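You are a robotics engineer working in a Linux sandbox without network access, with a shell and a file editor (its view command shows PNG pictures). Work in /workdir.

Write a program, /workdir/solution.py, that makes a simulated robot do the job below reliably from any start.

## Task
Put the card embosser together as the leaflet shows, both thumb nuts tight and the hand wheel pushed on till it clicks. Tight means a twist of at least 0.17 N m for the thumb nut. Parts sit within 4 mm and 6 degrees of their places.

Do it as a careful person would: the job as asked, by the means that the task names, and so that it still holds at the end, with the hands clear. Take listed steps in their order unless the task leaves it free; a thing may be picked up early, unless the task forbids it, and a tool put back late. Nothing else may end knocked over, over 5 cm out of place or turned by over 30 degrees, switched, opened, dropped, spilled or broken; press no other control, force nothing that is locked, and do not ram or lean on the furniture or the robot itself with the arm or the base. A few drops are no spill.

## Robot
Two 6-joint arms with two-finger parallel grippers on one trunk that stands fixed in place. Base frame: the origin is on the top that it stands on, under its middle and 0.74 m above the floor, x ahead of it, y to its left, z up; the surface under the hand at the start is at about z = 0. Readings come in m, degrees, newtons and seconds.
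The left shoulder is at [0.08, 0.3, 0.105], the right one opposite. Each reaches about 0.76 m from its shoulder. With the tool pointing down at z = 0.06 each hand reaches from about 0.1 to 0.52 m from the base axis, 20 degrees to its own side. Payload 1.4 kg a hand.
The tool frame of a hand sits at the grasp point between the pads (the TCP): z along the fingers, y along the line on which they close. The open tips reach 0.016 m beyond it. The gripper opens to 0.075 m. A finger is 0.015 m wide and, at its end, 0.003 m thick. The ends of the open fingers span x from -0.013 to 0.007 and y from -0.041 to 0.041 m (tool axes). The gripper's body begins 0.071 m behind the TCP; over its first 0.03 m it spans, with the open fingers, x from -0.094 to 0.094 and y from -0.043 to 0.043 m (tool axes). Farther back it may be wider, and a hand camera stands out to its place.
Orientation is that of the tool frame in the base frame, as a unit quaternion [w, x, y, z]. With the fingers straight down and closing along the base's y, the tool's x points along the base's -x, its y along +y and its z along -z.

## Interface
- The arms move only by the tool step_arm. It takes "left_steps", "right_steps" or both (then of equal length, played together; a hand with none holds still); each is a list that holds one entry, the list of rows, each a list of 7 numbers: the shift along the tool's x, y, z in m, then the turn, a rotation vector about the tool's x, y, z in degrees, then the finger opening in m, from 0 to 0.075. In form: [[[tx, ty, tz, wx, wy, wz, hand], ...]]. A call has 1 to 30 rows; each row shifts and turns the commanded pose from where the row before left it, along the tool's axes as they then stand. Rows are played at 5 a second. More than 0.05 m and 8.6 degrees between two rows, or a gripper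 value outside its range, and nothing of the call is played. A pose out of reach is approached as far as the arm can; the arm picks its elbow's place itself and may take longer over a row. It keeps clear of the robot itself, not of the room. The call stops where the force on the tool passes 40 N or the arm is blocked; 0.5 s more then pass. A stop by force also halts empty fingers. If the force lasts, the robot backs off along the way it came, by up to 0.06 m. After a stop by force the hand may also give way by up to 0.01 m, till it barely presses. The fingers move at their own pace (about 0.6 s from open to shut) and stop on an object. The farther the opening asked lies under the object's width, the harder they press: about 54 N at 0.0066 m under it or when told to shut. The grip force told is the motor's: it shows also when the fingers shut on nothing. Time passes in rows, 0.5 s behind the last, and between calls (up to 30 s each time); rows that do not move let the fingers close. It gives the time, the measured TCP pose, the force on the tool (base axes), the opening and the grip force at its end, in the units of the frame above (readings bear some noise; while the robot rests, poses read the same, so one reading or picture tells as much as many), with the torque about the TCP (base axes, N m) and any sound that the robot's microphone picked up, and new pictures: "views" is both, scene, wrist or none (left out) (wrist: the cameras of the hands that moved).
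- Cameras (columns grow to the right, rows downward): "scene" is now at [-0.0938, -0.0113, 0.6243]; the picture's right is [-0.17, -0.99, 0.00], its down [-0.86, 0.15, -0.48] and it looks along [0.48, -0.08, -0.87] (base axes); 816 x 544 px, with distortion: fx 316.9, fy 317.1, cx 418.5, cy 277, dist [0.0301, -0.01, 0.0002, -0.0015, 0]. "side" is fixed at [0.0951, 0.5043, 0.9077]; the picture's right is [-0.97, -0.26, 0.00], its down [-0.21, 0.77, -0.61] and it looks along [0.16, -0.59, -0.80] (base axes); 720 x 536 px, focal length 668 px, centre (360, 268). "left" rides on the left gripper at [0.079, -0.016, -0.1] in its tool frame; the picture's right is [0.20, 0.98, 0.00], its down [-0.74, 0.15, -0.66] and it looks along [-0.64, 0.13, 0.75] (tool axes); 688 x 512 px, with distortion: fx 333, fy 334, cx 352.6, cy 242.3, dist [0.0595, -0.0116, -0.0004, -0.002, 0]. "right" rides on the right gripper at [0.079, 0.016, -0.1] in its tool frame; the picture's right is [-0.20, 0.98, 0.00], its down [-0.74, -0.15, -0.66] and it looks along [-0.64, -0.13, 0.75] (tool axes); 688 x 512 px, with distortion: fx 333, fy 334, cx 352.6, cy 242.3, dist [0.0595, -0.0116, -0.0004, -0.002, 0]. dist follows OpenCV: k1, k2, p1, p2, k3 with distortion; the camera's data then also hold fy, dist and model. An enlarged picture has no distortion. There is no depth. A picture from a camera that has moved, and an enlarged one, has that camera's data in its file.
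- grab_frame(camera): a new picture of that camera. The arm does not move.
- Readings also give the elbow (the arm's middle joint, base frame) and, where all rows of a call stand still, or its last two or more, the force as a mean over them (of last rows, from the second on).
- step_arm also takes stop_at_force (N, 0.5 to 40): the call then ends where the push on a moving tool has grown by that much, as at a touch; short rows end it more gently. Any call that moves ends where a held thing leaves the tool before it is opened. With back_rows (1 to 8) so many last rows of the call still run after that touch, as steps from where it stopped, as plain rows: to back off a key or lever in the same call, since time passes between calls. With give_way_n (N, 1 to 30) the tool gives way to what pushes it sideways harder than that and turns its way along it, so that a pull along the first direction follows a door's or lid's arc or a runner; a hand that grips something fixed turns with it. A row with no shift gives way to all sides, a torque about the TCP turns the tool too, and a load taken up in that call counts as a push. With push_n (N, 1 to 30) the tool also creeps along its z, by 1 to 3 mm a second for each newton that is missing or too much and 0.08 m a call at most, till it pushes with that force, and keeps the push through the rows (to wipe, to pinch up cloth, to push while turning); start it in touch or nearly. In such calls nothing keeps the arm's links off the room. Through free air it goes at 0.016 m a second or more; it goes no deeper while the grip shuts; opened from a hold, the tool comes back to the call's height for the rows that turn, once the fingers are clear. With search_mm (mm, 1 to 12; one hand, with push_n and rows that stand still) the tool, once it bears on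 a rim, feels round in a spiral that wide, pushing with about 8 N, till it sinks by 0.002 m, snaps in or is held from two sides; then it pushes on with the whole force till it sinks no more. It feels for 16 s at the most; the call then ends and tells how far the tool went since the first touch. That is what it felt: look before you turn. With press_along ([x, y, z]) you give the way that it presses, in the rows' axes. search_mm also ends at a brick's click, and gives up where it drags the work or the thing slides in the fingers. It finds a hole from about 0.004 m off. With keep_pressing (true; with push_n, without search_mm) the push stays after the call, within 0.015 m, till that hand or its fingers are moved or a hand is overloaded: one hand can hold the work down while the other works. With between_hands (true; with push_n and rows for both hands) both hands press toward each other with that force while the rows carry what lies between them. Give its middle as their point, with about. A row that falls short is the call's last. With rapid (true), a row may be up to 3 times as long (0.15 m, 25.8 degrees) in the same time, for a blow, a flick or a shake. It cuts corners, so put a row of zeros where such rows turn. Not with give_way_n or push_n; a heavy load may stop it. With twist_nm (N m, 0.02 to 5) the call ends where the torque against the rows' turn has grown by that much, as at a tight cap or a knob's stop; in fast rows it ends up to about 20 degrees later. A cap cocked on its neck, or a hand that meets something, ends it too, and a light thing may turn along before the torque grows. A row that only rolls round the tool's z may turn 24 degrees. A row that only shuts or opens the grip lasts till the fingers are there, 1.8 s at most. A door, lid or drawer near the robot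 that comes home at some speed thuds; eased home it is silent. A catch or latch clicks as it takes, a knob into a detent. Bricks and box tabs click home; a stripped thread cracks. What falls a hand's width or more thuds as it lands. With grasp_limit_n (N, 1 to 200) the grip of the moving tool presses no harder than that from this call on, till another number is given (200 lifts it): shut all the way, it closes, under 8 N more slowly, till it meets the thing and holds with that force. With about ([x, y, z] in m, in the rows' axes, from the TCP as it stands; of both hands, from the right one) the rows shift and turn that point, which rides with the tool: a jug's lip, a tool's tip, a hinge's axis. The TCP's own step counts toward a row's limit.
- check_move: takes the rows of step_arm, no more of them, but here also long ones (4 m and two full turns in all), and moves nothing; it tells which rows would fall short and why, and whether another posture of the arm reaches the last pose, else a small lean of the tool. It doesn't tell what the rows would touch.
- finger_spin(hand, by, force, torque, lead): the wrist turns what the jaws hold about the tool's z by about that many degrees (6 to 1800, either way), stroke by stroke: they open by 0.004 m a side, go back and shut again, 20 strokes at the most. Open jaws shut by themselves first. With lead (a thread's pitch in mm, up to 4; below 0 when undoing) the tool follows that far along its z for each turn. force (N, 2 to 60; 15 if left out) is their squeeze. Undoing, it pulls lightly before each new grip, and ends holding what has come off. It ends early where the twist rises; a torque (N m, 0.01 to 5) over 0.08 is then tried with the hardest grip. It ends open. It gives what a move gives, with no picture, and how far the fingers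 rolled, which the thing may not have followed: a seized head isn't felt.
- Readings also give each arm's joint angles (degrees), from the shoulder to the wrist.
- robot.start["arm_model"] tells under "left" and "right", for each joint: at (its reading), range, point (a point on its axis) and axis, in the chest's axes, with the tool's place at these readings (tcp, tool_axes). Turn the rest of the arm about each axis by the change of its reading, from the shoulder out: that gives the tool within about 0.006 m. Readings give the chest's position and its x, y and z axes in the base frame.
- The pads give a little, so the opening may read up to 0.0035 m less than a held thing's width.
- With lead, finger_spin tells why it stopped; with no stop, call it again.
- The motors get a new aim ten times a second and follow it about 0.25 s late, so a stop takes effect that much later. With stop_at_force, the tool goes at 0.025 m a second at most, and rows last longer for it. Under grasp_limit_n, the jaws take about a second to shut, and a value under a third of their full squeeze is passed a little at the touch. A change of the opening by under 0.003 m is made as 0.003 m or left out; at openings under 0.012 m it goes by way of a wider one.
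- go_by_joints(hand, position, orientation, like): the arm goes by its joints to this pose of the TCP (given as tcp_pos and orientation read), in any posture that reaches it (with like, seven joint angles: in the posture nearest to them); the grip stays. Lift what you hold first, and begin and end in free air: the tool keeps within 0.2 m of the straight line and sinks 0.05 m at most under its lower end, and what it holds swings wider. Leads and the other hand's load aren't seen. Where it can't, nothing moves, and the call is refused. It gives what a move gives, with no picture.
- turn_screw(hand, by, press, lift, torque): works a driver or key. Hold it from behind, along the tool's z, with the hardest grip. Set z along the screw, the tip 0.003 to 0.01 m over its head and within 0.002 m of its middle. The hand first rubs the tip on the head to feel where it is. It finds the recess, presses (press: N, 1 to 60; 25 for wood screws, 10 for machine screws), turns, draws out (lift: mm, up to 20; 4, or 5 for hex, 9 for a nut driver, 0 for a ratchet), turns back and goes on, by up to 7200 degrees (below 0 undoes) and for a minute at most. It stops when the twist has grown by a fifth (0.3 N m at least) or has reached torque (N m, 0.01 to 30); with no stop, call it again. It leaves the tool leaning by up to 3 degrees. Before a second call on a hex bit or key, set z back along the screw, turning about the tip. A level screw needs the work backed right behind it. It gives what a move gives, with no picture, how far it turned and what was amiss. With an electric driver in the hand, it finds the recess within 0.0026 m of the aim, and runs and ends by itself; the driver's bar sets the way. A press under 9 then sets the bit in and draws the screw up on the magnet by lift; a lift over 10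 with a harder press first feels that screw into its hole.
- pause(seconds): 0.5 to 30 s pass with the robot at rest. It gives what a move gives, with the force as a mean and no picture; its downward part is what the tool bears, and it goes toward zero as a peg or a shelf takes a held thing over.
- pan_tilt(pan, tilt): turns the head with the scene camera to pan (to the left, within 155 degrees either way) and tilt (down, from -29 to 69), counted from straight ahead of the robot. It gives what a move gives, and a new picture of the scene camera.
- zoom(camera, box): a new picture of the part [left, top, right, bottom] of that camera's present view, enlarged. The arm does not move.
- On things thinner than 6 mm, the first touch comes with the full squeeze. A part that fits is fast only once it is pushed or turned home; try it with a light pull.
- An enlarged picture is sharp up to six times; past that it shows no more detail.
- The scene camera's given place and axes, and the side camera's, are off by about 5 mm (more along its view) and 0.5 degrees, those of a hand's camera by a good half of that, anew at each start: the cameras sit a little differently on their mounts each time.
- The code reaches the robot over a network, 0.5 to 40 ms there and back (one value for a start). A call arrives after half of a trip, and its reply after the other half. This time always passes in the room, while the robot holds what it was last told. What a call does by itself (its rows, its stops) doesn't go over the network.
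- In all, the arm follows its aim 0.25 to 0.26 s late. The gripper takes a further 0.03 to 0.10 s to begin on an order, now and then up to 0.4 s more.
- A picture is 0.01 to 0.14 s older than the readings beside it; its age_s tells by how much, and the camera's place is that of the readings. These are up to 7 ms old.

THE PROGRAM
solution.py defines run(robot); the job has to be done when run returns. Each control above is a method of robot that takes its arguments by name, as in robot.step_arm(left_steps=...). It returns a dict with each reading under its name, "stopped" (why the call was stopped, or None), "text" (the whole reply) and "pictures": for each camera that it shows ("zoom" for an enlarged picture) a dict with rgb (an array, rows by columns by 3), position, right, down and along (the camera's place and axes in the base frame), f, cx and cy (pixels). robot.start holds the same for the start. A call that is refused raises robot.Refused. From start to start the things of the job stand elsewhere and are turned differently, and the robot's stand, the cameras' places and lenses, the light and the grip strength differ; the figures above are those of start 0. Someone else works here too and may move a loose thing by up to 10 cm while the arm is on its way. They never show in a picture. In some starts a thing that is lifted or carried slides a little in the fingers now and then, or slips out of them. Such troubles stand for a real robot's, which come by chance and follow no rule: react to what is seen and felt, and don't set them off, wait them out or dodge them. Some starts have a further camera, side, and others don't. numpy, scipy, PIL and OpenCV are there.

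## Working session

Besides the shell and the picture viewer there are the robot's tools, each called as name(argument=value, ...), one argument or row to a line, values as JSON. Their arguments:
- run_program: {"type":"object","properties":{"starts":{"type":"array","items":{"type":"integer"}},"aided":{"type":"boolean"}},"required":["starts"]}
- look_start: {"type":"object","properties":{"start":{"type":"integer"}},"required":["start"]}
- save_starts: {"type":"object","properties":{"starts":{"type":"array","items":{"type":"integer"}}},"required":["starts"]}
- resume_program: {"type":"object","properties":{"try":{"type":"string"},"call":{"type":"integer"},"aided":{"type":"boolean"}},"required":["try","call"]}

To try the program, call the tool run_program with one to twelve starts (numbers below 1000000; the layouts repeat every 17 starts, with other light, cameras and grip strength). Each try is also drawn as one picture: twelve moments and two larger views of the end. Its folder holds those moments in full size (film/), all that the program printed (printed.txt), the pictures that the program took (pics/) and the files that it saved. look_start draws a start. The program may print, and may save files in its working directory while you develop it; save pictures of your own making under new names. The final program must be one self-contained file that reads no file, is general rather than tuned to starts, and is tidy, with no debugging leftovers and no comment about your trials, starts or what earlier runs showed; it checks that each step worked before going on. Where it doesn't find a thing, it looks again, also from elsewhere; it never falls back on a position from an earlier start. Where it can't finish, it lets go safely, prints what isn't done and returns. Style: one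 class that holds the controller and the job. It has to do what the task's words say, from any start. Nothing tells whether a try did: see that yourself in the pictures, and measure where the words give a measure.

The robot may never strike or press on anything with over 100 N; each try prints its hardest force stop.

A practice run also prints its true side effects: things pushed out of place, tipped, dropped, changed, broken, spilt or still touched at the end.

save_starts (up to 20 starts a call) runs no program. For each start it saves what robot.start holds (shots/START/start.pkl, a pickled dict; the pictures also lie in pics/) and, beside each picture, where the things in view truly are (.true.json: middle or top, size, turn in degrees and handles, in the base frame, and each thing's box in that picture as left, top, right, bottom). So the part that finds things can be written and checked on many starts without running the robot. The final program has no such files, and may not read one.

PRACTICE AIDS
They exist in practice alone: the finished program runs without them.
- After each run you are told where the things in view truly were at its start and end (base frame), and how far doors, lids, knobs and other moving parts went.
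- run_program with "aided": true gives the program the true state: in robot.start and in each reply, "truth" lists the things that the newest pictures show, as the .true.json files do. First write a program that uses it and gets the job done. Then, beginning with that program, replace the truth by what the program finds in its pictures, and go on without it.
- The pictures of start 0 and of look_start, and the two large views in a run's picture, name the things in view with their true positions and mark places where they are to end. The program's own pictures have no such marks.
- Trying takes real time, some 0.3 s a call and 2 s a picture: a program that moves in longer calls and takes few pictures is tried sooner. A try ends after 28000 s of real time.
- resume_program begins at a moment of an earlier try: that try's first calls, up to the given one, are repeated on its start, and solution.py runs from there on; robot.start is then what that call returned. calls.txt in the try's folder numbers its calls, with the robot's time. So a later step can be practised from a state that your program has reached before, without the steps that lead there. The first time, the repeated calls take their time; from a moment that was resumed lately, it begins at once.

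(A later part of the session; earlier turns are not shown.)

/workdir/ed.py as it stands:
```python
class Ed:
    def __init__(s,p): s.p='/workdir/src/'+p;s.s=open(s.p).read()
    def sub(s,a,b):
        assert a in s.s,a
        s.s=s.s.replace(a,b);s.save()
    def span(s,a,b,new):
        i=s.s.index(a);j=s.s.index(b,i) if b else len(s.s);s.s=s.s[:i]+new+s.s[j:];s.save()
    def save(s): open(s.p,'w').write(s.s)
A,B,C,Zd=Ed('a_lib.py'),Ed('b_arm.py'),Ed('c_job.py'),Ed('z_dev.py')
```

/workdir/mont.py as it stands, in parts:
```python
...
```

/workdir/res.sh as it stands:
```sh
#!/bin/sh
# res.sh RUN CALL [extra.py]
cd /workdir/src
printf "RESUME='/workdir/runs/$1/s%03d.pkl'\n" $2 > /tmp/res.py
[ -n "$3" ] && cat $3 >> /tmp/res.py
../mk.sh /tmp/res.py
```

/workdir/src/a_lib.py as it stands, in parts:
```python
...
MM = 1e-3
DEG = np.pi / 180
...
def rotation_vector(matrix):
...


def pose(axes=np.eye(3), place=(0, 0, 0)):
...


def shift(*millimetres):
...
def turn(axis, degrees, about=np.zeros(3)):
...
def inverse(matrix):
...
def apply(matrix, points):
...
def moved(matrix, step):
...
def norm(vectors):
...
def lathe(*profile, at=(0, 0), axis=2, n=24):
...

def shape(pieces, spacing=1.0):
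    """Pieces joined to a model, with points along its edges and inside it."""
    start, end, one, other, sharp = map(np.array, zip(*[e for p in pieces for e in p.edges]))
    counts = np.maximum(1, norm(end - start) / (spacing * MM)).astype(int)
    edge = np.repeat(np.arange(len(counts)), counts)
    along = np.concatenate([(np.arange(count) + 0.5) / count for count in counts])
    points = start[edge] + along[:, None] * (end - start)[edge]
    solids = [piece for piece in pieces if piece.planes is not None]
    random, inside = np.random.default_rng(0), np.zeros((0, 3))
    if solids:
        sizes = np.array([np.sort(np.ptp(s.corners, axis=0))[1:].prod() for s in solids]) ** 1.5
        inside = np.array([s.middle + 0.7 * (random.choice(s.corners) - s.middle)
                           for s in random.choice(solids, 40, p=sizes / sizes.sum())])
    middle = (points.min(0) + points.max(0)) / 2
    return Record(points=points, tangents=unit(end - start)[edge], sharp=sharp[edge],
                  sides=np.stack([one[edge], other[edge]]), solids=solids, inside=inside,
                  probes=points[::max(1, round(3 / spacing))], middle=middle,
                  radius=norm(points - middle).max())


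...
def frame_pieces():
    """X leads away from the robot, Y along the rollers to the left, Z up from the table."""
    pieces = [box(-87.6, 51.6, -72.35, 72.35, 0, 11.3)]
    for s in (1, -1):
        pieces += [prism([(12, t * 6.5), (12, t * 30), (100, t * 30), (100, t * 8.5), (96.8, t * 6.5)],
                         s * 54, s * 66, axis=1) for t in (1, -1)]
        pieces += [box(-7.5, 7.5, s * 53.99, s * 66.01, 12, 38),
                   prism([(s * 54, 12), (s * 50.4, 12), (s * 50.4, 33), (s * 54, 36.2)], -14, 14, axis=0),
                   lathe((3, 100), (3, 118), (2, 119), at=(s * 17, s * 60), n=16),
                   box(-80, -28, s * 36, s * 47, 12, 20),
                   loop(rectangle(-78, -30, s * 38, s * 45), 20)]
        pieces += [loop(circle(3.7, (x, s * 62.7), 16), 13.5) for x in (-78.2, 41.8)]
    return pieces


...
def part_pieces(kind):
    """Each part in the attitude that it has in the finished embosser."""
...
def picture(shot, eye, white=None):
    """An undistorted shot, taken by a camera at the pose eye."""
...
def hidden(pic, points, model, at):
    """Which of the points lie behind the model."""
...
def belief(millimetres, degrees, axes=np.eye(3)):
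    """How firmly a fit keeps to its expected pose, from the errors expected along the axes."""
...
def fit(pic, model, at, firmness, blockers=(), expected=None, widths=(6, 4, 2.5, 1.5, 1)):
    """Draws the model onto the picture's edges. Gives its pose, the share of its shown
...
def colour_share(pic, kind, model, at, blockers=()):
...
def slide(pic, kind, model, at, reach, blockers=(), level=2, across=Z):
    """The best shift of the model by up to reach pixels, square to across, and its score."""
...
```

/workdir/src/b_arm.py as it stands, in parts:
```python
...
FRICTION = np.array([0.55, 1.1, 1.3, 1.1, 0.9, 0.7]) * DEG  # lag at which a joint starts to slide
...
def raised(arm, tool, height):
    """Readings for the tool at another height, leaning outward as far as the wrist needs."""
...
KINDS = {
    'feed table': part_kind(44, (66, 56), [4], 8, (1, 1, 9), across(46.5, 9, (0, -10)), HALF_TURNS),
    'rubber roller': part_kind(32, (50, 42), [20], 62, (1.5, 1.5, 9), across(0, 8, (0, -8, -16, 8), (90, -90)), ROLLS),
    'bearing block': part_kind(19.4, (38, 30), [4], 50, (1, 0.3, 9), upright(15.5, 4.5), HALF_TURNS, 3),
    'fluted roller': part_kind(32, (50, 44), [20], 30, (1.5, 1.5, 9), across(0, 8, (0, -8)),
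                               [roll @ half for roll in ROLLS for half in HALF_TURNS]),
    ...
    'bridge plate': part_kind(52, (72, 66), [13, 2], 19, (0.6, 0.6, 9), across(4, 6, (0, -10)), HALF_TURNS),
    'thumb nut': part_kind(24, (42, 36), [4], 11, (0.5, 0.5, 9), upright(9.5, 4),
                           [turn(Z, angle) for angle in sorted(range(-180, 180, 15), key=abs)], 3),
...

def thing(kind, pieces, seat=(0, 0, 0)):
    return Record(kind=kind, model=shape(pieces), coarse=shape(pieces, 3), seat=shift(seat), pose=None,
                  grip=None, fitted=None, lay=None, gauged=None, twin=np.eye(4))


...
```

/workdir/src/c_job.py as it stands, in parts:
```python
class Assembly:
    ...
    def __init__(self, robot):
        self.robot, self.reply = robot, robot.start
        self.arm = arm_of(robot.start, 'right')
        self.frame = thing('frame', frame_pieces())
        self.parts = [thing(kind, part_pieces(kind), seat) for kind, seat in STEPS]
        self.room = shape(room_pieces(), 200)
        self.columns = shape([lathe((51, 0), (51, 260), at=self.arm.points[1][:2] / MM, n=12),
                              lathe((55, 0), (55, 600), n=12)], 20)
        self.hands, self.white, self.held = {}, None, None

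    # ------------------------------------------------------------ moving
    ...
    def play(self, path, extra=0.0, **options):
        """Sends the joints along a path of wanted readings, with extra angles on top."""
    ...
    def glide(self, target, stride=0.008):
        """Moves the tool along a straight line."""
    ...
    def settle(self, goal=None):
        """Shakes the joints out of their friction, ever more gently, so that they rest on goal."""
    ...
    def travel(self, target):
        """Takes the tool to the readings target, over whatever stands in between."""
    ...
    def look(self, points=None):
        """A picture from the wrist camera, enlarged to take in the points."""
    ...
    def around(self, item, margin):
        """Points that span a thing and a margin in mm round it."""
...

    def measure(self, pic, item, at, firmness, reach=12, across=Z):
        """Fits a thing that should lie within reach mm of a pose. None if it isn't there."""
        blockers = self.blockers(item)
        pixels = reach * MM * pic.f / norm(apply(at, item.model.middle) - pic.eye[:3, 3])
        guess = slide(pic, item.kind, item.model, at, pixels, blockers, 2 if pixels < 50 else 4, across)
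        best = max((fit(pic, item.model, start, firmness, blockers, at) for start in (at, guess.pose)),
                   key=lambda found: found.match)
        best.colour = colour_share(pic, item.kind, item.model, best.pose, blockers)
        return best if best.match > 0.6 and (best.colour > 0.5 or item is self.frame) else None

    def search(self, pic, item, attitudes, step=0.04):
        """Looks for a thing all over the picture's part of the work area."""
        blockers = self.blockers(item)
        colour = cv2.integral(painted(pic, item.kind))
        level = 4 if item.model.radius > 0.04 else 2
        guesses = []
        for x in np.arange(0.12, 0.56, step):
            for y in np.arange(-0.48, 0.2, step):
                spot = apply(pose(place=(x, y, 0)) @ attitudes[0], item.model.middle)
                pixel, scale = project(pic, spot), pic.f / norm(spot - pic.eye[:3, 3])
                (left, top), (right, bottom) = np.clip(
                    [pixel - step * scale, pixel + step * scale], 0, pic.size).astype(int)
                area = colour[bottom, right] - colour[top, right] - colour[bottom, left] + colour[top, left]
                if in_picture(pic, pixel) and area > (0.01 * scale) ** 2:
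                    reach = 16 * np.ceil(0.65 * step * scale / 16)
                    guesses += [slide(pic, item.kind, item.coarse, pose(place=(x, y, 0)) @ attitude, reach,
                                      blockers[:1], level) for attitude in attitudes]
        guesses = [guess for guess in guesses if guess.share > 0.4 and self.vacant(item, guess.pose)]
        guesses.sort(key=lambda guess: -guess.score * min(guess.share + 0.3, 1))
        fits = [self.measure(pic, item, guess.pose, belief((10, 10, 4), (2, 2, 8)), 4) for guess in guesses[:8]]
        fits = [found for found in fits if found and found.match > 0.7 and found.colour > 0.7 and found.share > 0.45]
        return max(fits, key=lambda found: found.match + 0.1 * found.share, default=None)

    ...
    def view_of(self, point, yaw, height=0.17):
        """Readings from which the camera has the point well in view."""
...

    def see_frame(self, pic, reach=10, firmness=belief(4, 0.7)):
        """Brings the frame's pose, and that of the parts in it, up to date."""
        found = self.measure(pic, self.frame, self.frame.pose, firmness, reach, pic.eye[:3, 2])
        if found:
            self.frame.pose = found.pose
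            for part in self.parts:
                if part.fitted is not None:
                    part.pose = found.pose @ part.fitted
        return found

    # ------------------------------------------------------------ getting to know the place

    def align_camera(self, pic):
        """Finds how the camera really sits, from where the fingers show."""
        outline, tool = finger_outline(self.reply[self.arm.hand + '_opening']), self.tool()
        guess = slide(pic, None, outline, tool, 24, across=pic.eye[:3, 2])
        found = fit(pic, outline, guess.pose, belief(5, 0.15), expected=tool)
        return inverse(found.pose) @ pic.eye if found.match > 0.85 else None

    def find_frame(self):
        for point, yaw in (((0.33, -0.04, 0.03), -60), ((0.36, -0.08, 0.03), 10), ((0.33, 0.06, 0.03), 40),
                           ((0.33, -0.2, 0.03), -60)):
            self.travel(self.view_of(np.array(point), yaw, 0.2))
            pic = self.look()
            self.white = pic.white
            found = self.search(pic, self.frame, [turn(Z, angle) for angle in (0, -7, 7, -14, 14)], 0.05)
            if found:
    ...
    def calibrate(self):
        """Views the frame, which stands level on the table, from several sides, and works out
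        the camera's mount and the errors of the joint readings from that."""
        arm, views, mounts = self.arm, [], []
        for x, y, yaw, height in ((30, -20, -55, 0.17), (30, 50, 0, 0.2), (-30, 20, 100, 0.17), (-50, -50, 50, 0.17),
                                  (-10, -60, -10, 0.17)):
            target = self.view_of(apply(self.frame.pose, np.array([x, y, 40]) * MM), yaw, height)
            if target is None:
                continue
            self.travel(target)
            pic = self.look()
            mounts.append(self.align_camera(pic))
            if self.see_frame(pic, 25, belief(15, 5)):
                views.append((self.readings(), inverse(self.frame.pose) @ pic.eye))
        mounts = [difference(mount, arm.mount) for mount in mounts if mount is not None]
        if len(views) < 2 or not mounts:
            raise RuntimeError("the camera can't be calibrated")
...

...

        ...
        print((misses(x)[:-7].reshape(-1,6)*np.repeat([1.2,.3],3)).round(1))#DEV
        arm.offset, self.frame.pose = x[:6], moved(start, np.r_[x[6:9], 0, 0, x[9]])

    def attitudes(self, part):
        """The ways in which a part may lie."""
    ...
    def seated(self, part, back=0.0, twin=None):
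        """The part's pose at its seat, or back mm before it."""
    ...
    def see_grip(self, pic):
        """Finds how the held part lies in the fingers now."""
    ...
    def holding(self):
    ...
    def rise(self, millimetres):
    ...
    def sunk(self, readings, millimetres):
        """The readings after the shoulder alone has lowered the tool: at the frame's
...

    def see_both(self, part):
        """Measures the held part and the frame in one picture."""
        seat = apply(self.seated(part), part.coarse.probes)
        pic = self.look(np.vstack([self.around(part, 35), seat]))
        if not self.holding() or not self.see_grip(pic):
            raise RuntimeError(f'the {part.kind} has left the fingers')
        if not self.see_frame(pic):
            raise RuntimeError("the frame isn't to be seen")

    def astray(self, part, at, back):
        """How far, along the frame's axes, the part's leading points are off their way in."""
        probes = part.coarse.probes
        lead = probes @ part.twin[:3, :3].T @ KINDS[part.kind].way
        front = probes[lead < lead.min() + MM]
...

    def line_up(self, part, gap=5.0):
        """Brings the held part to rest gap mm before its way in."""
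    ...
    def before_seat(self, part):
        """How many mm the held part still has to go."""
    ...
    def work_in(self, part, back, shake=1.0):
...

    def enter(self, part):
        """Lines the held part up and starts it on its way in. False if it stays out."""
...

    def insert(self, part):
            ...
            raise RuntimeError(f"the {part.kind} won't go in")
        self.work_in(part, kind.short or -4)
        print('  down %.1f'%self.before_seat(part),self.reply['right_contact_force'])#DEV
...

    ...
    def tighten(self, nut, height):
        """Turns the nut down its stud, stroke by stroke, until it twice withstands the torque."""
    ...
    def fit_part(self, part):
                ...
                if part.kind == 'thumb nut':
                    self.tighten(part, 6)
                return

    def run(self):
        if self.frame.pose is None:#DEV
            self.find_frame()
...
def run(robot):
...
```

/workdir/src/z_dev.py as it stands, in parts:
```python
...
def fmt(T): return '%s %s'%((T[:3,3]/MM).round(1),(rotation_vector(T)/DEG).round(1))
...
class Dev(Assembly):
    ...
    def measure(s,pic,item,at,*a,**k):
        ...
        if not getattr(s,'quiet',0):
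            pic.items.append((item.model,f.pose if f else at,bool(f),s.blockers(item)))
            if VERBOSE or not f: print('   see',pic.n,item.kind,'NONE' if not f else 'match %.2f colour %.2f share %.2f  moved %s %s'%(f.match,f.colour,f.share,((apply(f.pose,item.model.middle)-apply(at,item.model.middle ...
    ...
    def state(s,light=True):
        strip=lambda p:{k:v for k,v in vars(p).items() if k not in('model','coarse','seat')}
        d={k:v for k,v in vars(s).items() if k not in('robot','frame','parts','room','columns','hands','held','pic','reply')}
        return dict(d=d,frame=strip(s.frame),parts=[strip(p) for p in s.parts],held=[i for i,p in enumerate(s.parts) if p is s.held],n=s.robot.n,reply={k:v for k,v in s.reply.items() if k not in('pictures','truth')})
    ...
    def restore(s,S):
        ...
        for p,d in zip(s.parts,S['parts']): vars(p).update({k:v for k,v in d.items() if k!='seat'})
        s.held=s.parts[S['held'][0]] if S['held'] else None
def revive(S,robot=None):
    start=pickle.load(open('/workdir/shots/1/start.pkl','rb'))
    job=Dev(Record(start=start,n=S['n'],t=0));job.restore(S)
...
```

View /workdir/v/a.jpg

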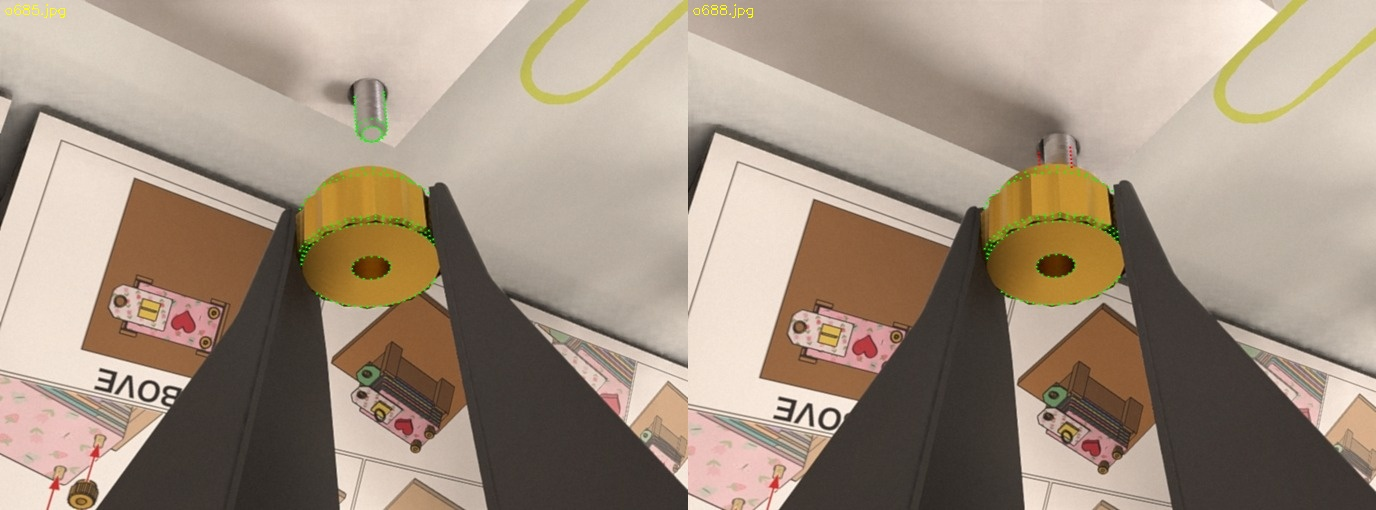

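```bash
cd /workdir/runs/015_start1; grep -n "== call\|line up" printed.txt | cut -c1-60 | awk 'NR%1==0' | grep -A1 "== call" | grep "line up" ; ls o*jpg | tr '\n' ' ' | tail -c 300
```

```text
26:  line up 34 height 3.2 off [-0.49  0.12 -0.06] joints [-
39:  line up 60 height 2.0 off [ 0.63  1.42 -0.17] joints [ 
52:  line up 86 height 2.7 off [-0.37  0.12 -0.44] joints [ 
64:  line up 112 height 3.5 off [ 0.79  0.16 -0.05] joints [
77:  line up 140 height 3.1 off [-2.98 -0.08 -0.71] joints [
96:  line up 184 height 3.2 off [-1.15 -0.27 -0.15] joints [
118:  line up 234 height -0.7 off [-0.15 -1.44  0.07] joints
136:  line up 271 height 4.6 off [-1.34 -0.79 -0.29] joints 
pg o198.jpg o202.jpg o204.jpg o207.jpg o209.jpg o213.jpg o219.jpg o222.jpg o224.jpg o226.jpg o231.jpg o234.jpg o236.jpg o238.jpg o240.jpg o242.jpg o244.jpg o246.jpg o248.jpg o250.jpg o254.jpg o256.jpg o259.jpg o261.jpg o263.jpg o268.jpg o271.jpg o273.jpg o275.jpg o277.jpg o280.jpg o282.jpg o286.jpg 
```

```bash
cd /workdir/runs/015_start1; python3 ../../mont.py /workdir/v/a.jpg 3 0.72 o140.jpg o184.jpg o246.jpg o268.jpg o277.jpg o286.jpg
```

```text
(no output)
```

View /workdir/v/a.jpg

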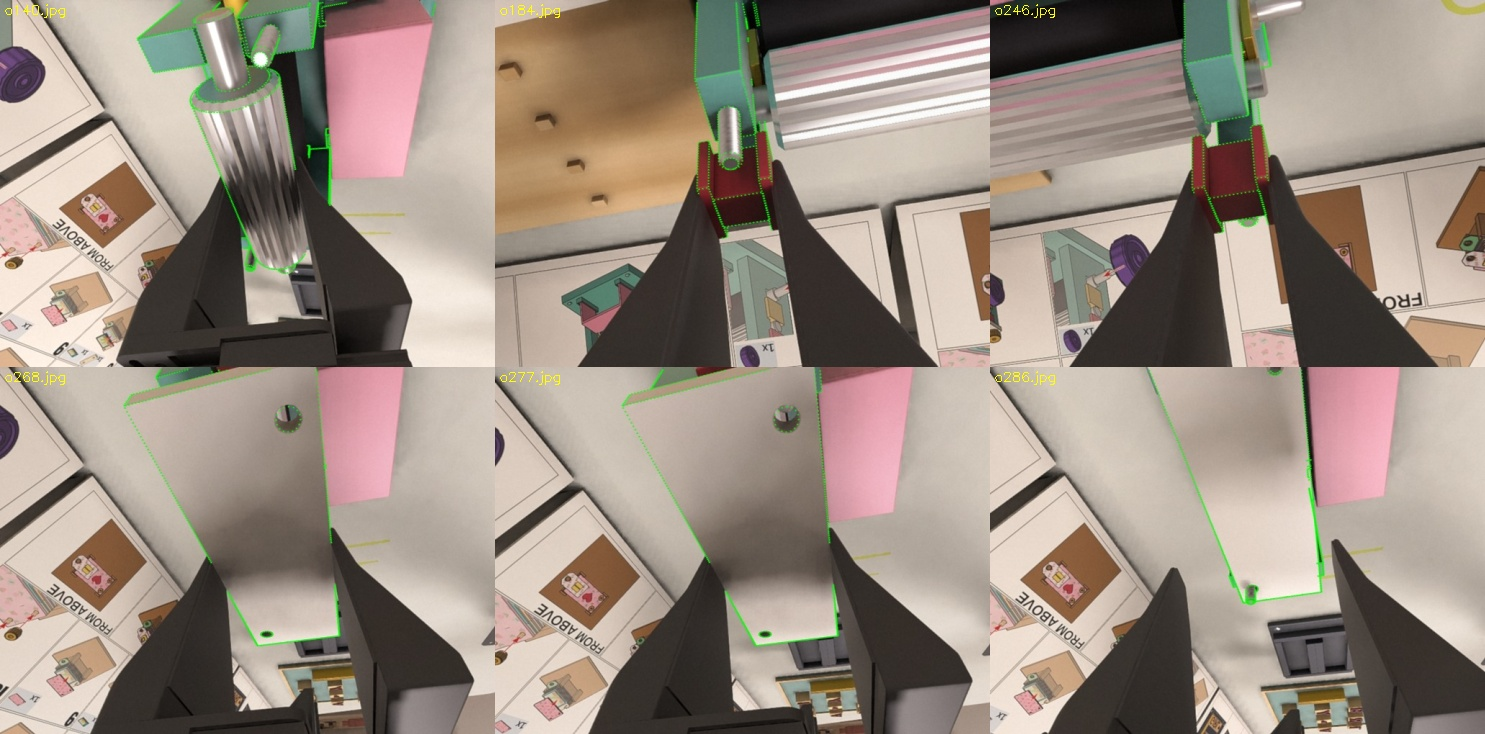

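```bash
cd /workdir && python3 - <<'EOF'
from ed import *
A.sub("def shape(pieces, spacing=1.0):",'''def placed(piece, at):
    axes = at[:3, :3]
    edges = [(apply(at, a), apply(at, b), axes @ one, axes @ other, sharp) for a, b, one, other, sharp in piece.edges]
    if piece.planes is None:
        return Record(edges=edges, planes=None)
    return Record(edges=edges, planes=piece.planes @ inverse(at), corners=apply(at, piece.corners),
                  middle=apply(at, piece.middle), radius=piece.radius)


def shape(pieces, spacing=1.0):''')
A.sub("lathe((3, 100), (3, 118), (2, 119), at","lathe((3, 100), (3, 118.5), (2, 119.5), at")
C.span("    def see_frame(","    # ------------------------------------------------------------ getting",'''    def see_frame(self, pic, reach=10, firmness=belief(4, 0.7)):
        """Brings the frame's pose, and that of the parts in it, up to date."""
        expected = pose(self.level, self.frame.pose[:3, 3]) if self.level is not None else self.frame.pose
        found = self.measure(pic, self.built, self.frame.pose, firmness, reach, pic.eye[:3, 2], expected)
        if found:
            self.frame.pose = found.pose
            for part in self.parts:
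                if part.fitted is not None:
                    part.pose = found.pose @ part.fitted
        return found

    def take_landmark(self, part):
        """Measures a fitted part well, so that it can stand in for the frame where that is hidden."""
        self.built = self.frame
        self.travel(self.view_of(apply(self.frame.pose, np.array([-15, 0, 70]) * MM), -15, 0.13))
        pic = self.look()
        self.see_frame(pic)
        found = self.measure(pic, part, part.pose, belief((2, 2, 1), (0.5, 0.5, 2)), 4)
        print('  landmark',self.robot.n,found and ('%.2f'%found.match,fmt(inverse(self.seated(part))@found.pose)))#DEV
        if found:
            part.fitted = inverse(self.frame.pose) @ found.pose
        self.built = thing('frame', frame_pieces() + [
            placed(piece, other.fitted) for other in self.parts if other.kind in LANDMARKS and other.fitted is not None
            for piece in part_pieces(other.kind)])

''')
C.span("    def measure(","    def search(",'''    def measure(self, pic, item, at, firmness, reach=12, across=Z, expected=None):
        """Fits a thing that should lie within reach mm of a pose. None if it isn't there."""
        blockers = self.blockers(self.frame if item is self.built else item)
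        pixels = reach * MM * pic.f / norm(apply(at, item.model.middle) - pic.eye[:3, 3])
        colour = item.kind if item.kind != 'frame' else None
        guess = slide(pic, colour, item.model, at, pixels, blockers, 2 if pixels < 50 else 4, across)
        best = max((fit(pic, item.model, start, firmness, blockers, at if expected is None else expected)
                    for start in (at, guess.pose)), key=lambda found: found.match)
        best.colour = colour_share(pic, item.kind, item.model, best.pose, blockers)
        return best if best.match > 0.6 and (best.colour > 0.5 or not colour) else None

''')
C.sub("        self.hands, self.white, self.held = {}, None, None\n","        self.built, self.level = self.frame, None\n        self.hands, self.white, self.held = {}, None, None\n")
C.sub("        arm.offset, self.frame.pose = x[:6], moved(start, np.r_[x[6:9], 0, 0, x[9]])\n","        arm.offset, self.frame.pose = x[:6], moved(start, np.r_[x[6:9], 0, 0, x[9]])\n        self.level = self.frame.pose[:3, :3]\n")
C.span("    def see_both(","    def astray(",'''    def see_both(self, part):
        """Measures the held part and the frame in one picture."""
        pic = self.look(self.around(part, 35) if part.kind.endswith('block') else None)
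        if part.kind == 'thumb nut':
            self.see_frame(pic)
            pic = self.look(self.around(part, 20))
        if not self.holding() or not self.see_grip(pic):
            raise RuntimeError(f'the {part.kind} has left the fingers')
        if part.kind != 'thumb nut':
            self.see_frame(pic)
        return pic

''')
C.span("    def enter(self","        self.work_in(part, kind.short or -4)",'''    def sink(self, part, millimetres, enough):
        """Lowers the held part by the shoulder alone, ever more firmly, until it is enough mm before its seat."""
        goal = self.sunk(self.arm.goal, millimetres)
        for lead in (1.2, 1.8, 2.4):
            self.play([goal] * 3, np.eye(6)[1] * FRICTION * lead)
            print('  sunk',lead,'in %.1f'%(KINDS[part.kind].entry-self.before_seat(part)))#DEV
            if self.before_seat(part) < enough:
                return

    def gauge(self, nut):
        """Sets the held nut's flat on the tip of the stud, to learn how far off the camera it is."""
        entry = KINDS[nut.kind].entry
        tool = self.seated(nut, entry + 6) @ inverse(nut.grip) @ shift(0, 7, 0)
        self.glide(tool)
        self.settle()
        self.sink(nut, 11, 0)
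        sight = apply(self.tool() @ nut.grip, nut.model.middle) - self.see_both(nut).eye[:3, 3]
        print('  gauge',self.before_seat(nut)-entry,fmt(inverse(self.frame.pose@nut.seat)@self.tool()@nut.grip))#DEV
        correction = pose(place=sight / sight[2] * (entry - self.before_seat(nut)) * MM)
        nut.gauged = nut.grip = inverse(self.tool()) @ correction @ self.tool() @ nut.grip
        self.rise(12)

    def enter(self, part):
        """Lines the held part up and starts it on its way in. False if it stays out."""
        kind = KINDS[part.kind]
        if part.kind == 'thumb nut':
            self.gauge(part)
        height = self.line_up(part)
        self.sink(part, height + 7, kind.entry - 4)
        for shake in (1.2, 1.7):
            if self.before_seat(part) < kind.entry - 4:
                break
            self.work_in(part, kind.entry - 10, shake)
            print('  shaken',shake,'in %.1f'%(kind.entry-self.before_seat(part)))#DEV
        self.see_both(part)
        print('  seen in %.1f'%(kind.entry-self.before_seat(part)))#DEV
        return self.before_seat(part) < kind.entry - 3

    def insert(self, part):
        kind = KINDS[part.kind]
        tool = self.seated(part, kind.entry + 22) @ inverse(part.grip)
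        self.travel(raised(self.arm, tool, tool[2, 3]))
        self.settle()
        self.see_both(part)
        for _ in range(4):
            if self.enter(part):
                break
            self.rise(12)
        else:
            raise RuntimeError(f"the {part.kind} won't go in")
''')
C.sub("""                    self.tighten(part, 6)
""","""                    self.tighten(part, 6)
                    self.take_landmark(self.parts[7])
                elif part.kind in LANDMARKS:
                    self.take_landmark(part)
""")
B.sub("[4], 11, (0.5, 0.5, 9)","[4], 11.5, (0.5, 0.5, 9)")
B.sub("\n\ndef thing(","LANDMARKS = ('feed table', 'bridge plate')\n\n\ndef thing(")
Zd.sub("if k not in('robot','frame',","if k not in('robot','built','frame',")
Zd.sub("        s.held=s.parts[S['held'][0]] if S['held'] else None\n","""        s.held=s.parts[S['held'][0]] if S['held'] else None
        s.built=thing('frame',frame_pieces()+[placed(q,o.fitted) for o in s.parts if o.kind in LANDMARKS and o.fitted is not None for q in part_pieces(o.kind)])
""")
Zd.sub("f.pose if f else at,bool(f),s.blockers(item)))","f.pose if f else at,bool(f),s.blockers(s.frame if item is s.built else item)))")
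EOF
cat > dev/x2.py <<'EOF'
def main(job):
    part=job.parts[8];job.held=None;part.fitted=part.seat.copy();part.pose=job.seated(part);job.rise(30)
    for p in job.parts: p.gauged=None
    job.level=turn(Z,rotation_vector(job.frame.pose)[2]/DEG)[:3,:3]
    job.take_landmark(job.parts[0]);job.take_landmark(job.parts[7])
    job.run()
EOF
./res.sh 027_start1 672 /workdir/dev/x2.py
```

```text
(no output)
```

resume_program(
  try="027_start1",
  call=672,
)

```text
start 1: the program ran to its end; ended at 1488 s after 5 calls; force stops 0; side effects: none; picture: runs/029_start1/film.png
truly, at the start (base frame, m): rubber roller middle [0.406, -0.261, 0.022], turned -179.0 degrees; fluted roller middle [0.469, -0.27, 0.022], turned -179.0 degrees; bearing block middle [0.281, -0.28, 0.016], turned -89.0 degrees; pressure block middle [0.234, -0.281, 0.015], turned -89.0 degrees; bearing block middle [0.281, -0.325, 0.016], turned -89.0 degrees; pressure block middle [0.234, -0.326, 0.015], turned -89.0 degrees; bridge plate middle [0.338, -0.227, 0.018], turned -89.0 degrees; feed table middle [0.247, -0.199, 0.03], turned -89.0 degrees; thumb nut middle [0.284, -0.371, 0.013], turned -89.0 degrees; thumb nut middle [0.234, -0.372, 0.013], turned -89.0 degrees; hand wheel middle [0.34, -0.355, 0.032], turned 1.0 degrees; parts board middle [0.356, -0.267, 0.007], turned -89.0 degrees; tie ribbon middle [0.364, 0.105, 0.001]; leaflet middle [0.634, -0.27, 0.133], turned -90.0 degrees; leaflet middle [0.634, 0.16, 0.133], turned -90.0 degrees; leaflet middle [0.634, 0.59, 0.133], turned -90.0 degrees
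truly, at the end (base frame, m): rubber roller middle [0.38, -0.056, 0.046], turned 180.0 degrees; fluted roller middle [0.38, -0.064, 0.078], turned -180.0 degrees; bearing block middle [0.38, -0.005, 0.062], turned -90.0 degrees; pressure block middle [0.38, -0.125, 0.093], turned -90.0 degrees; bearing block middle [0.38, -0.125, 0.062], turned -90.0 degrees; pressure block middle [0.38, -0.005, 0.093], turned -90.0 degrees; bridge plate middle [0.38, -0.066, 0.106], turned -90.0 degrees; feed table middle [0.326, -0.065, 0.038], turned -90.0 degrees; thumb nut middle [0.363, -0.125, 0.117], turned -41.0 degrees; thumb nut middle [0.234, -0.372, 0.013], turned -89.0 degrees; hand wheel middle [0.34, -0.355, 0.032], turned 1.0 degrees; parts board middle [0.356, -0.267, 0.007], turned -89.0 degrees; tie ribbon middle [0.364, 0.105, 0.001]; leaflet middle [0.634, 0.16, 0.133], turned -90.0 degrees; leaflet middle [0.634, -0.27, 0.133], turned -90.0 degrees; leaflet middle [0.634, 0.59, 0.133], turned -90.0 degrees
  landmark 675 ('0.87', '[ 0.9  0.5 -0.3] [ 0.5 -0.6  0.6]')
  landmark 677 ('0.97', '[-0.7  0.1  1.1] [ 0.4 -1.4  0.1]')
== call 677 t 1488 real 4 thumb nut
  plan thumb nut ease -1.6 [-5.8  0.  19.6] [  0. -30.   0.] [ 232.9 -371.1    6.1] [-0.7  0.1 -0.5]
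  stage -3.7040626006968527 -2.0373959340301857 [-5.8  0.  19.6] [  0. -30.   0.] [ 339.  -228.5    3.6] [ -0.5   0.2 -90.5]
Traceback (most recent call last):
  File "solution.py", line 1338, in run
    try: main(job)
         ~~~~^^^^^
  File "solution.py", line 1354, in main
    job.run()
    ~~~~~~~^^
  File "solution.py", line 1269, in run
    self.fit_part(part)
    ~~~~~~~~~~~~~^^^^^^
  File "solution.py", line 1251, in fit_part
    self.restage(part)
    ~~~~~~~~~~~~^^^^^^
  File "solution.py", line 1225, in restage
    if self.take(part, best.plan):
       ~~~~~~~~~^^^^^^^^^^^^^^^^^
  File "solution.py", line 988, in take
    self.travel(raised(self.arm, tool, tool[2, 3] + 0.05))
    ~~~~~~~~~~~^^^^^^^^^^^^^^^^^^^^^^^^^^^^^^^^^^^^^^^^^^^
  File "solution.py", line 670, in travel
    ends = [tool_at(arm, arm.goal), tool_at(arm, target)]
                                    ~~~~~~~^^^^^^^^^^^^^
  File "solution.py", line 477, in tool_at
    return chain(arm, readings + arm.offset)[0]
                      ~~~~~~~~~^~~~~~~~~~~~
TypeError: unsupported operand type(s) for +: 'NoneType' and 'float'

== call 677 t 1488 real 59 end
```

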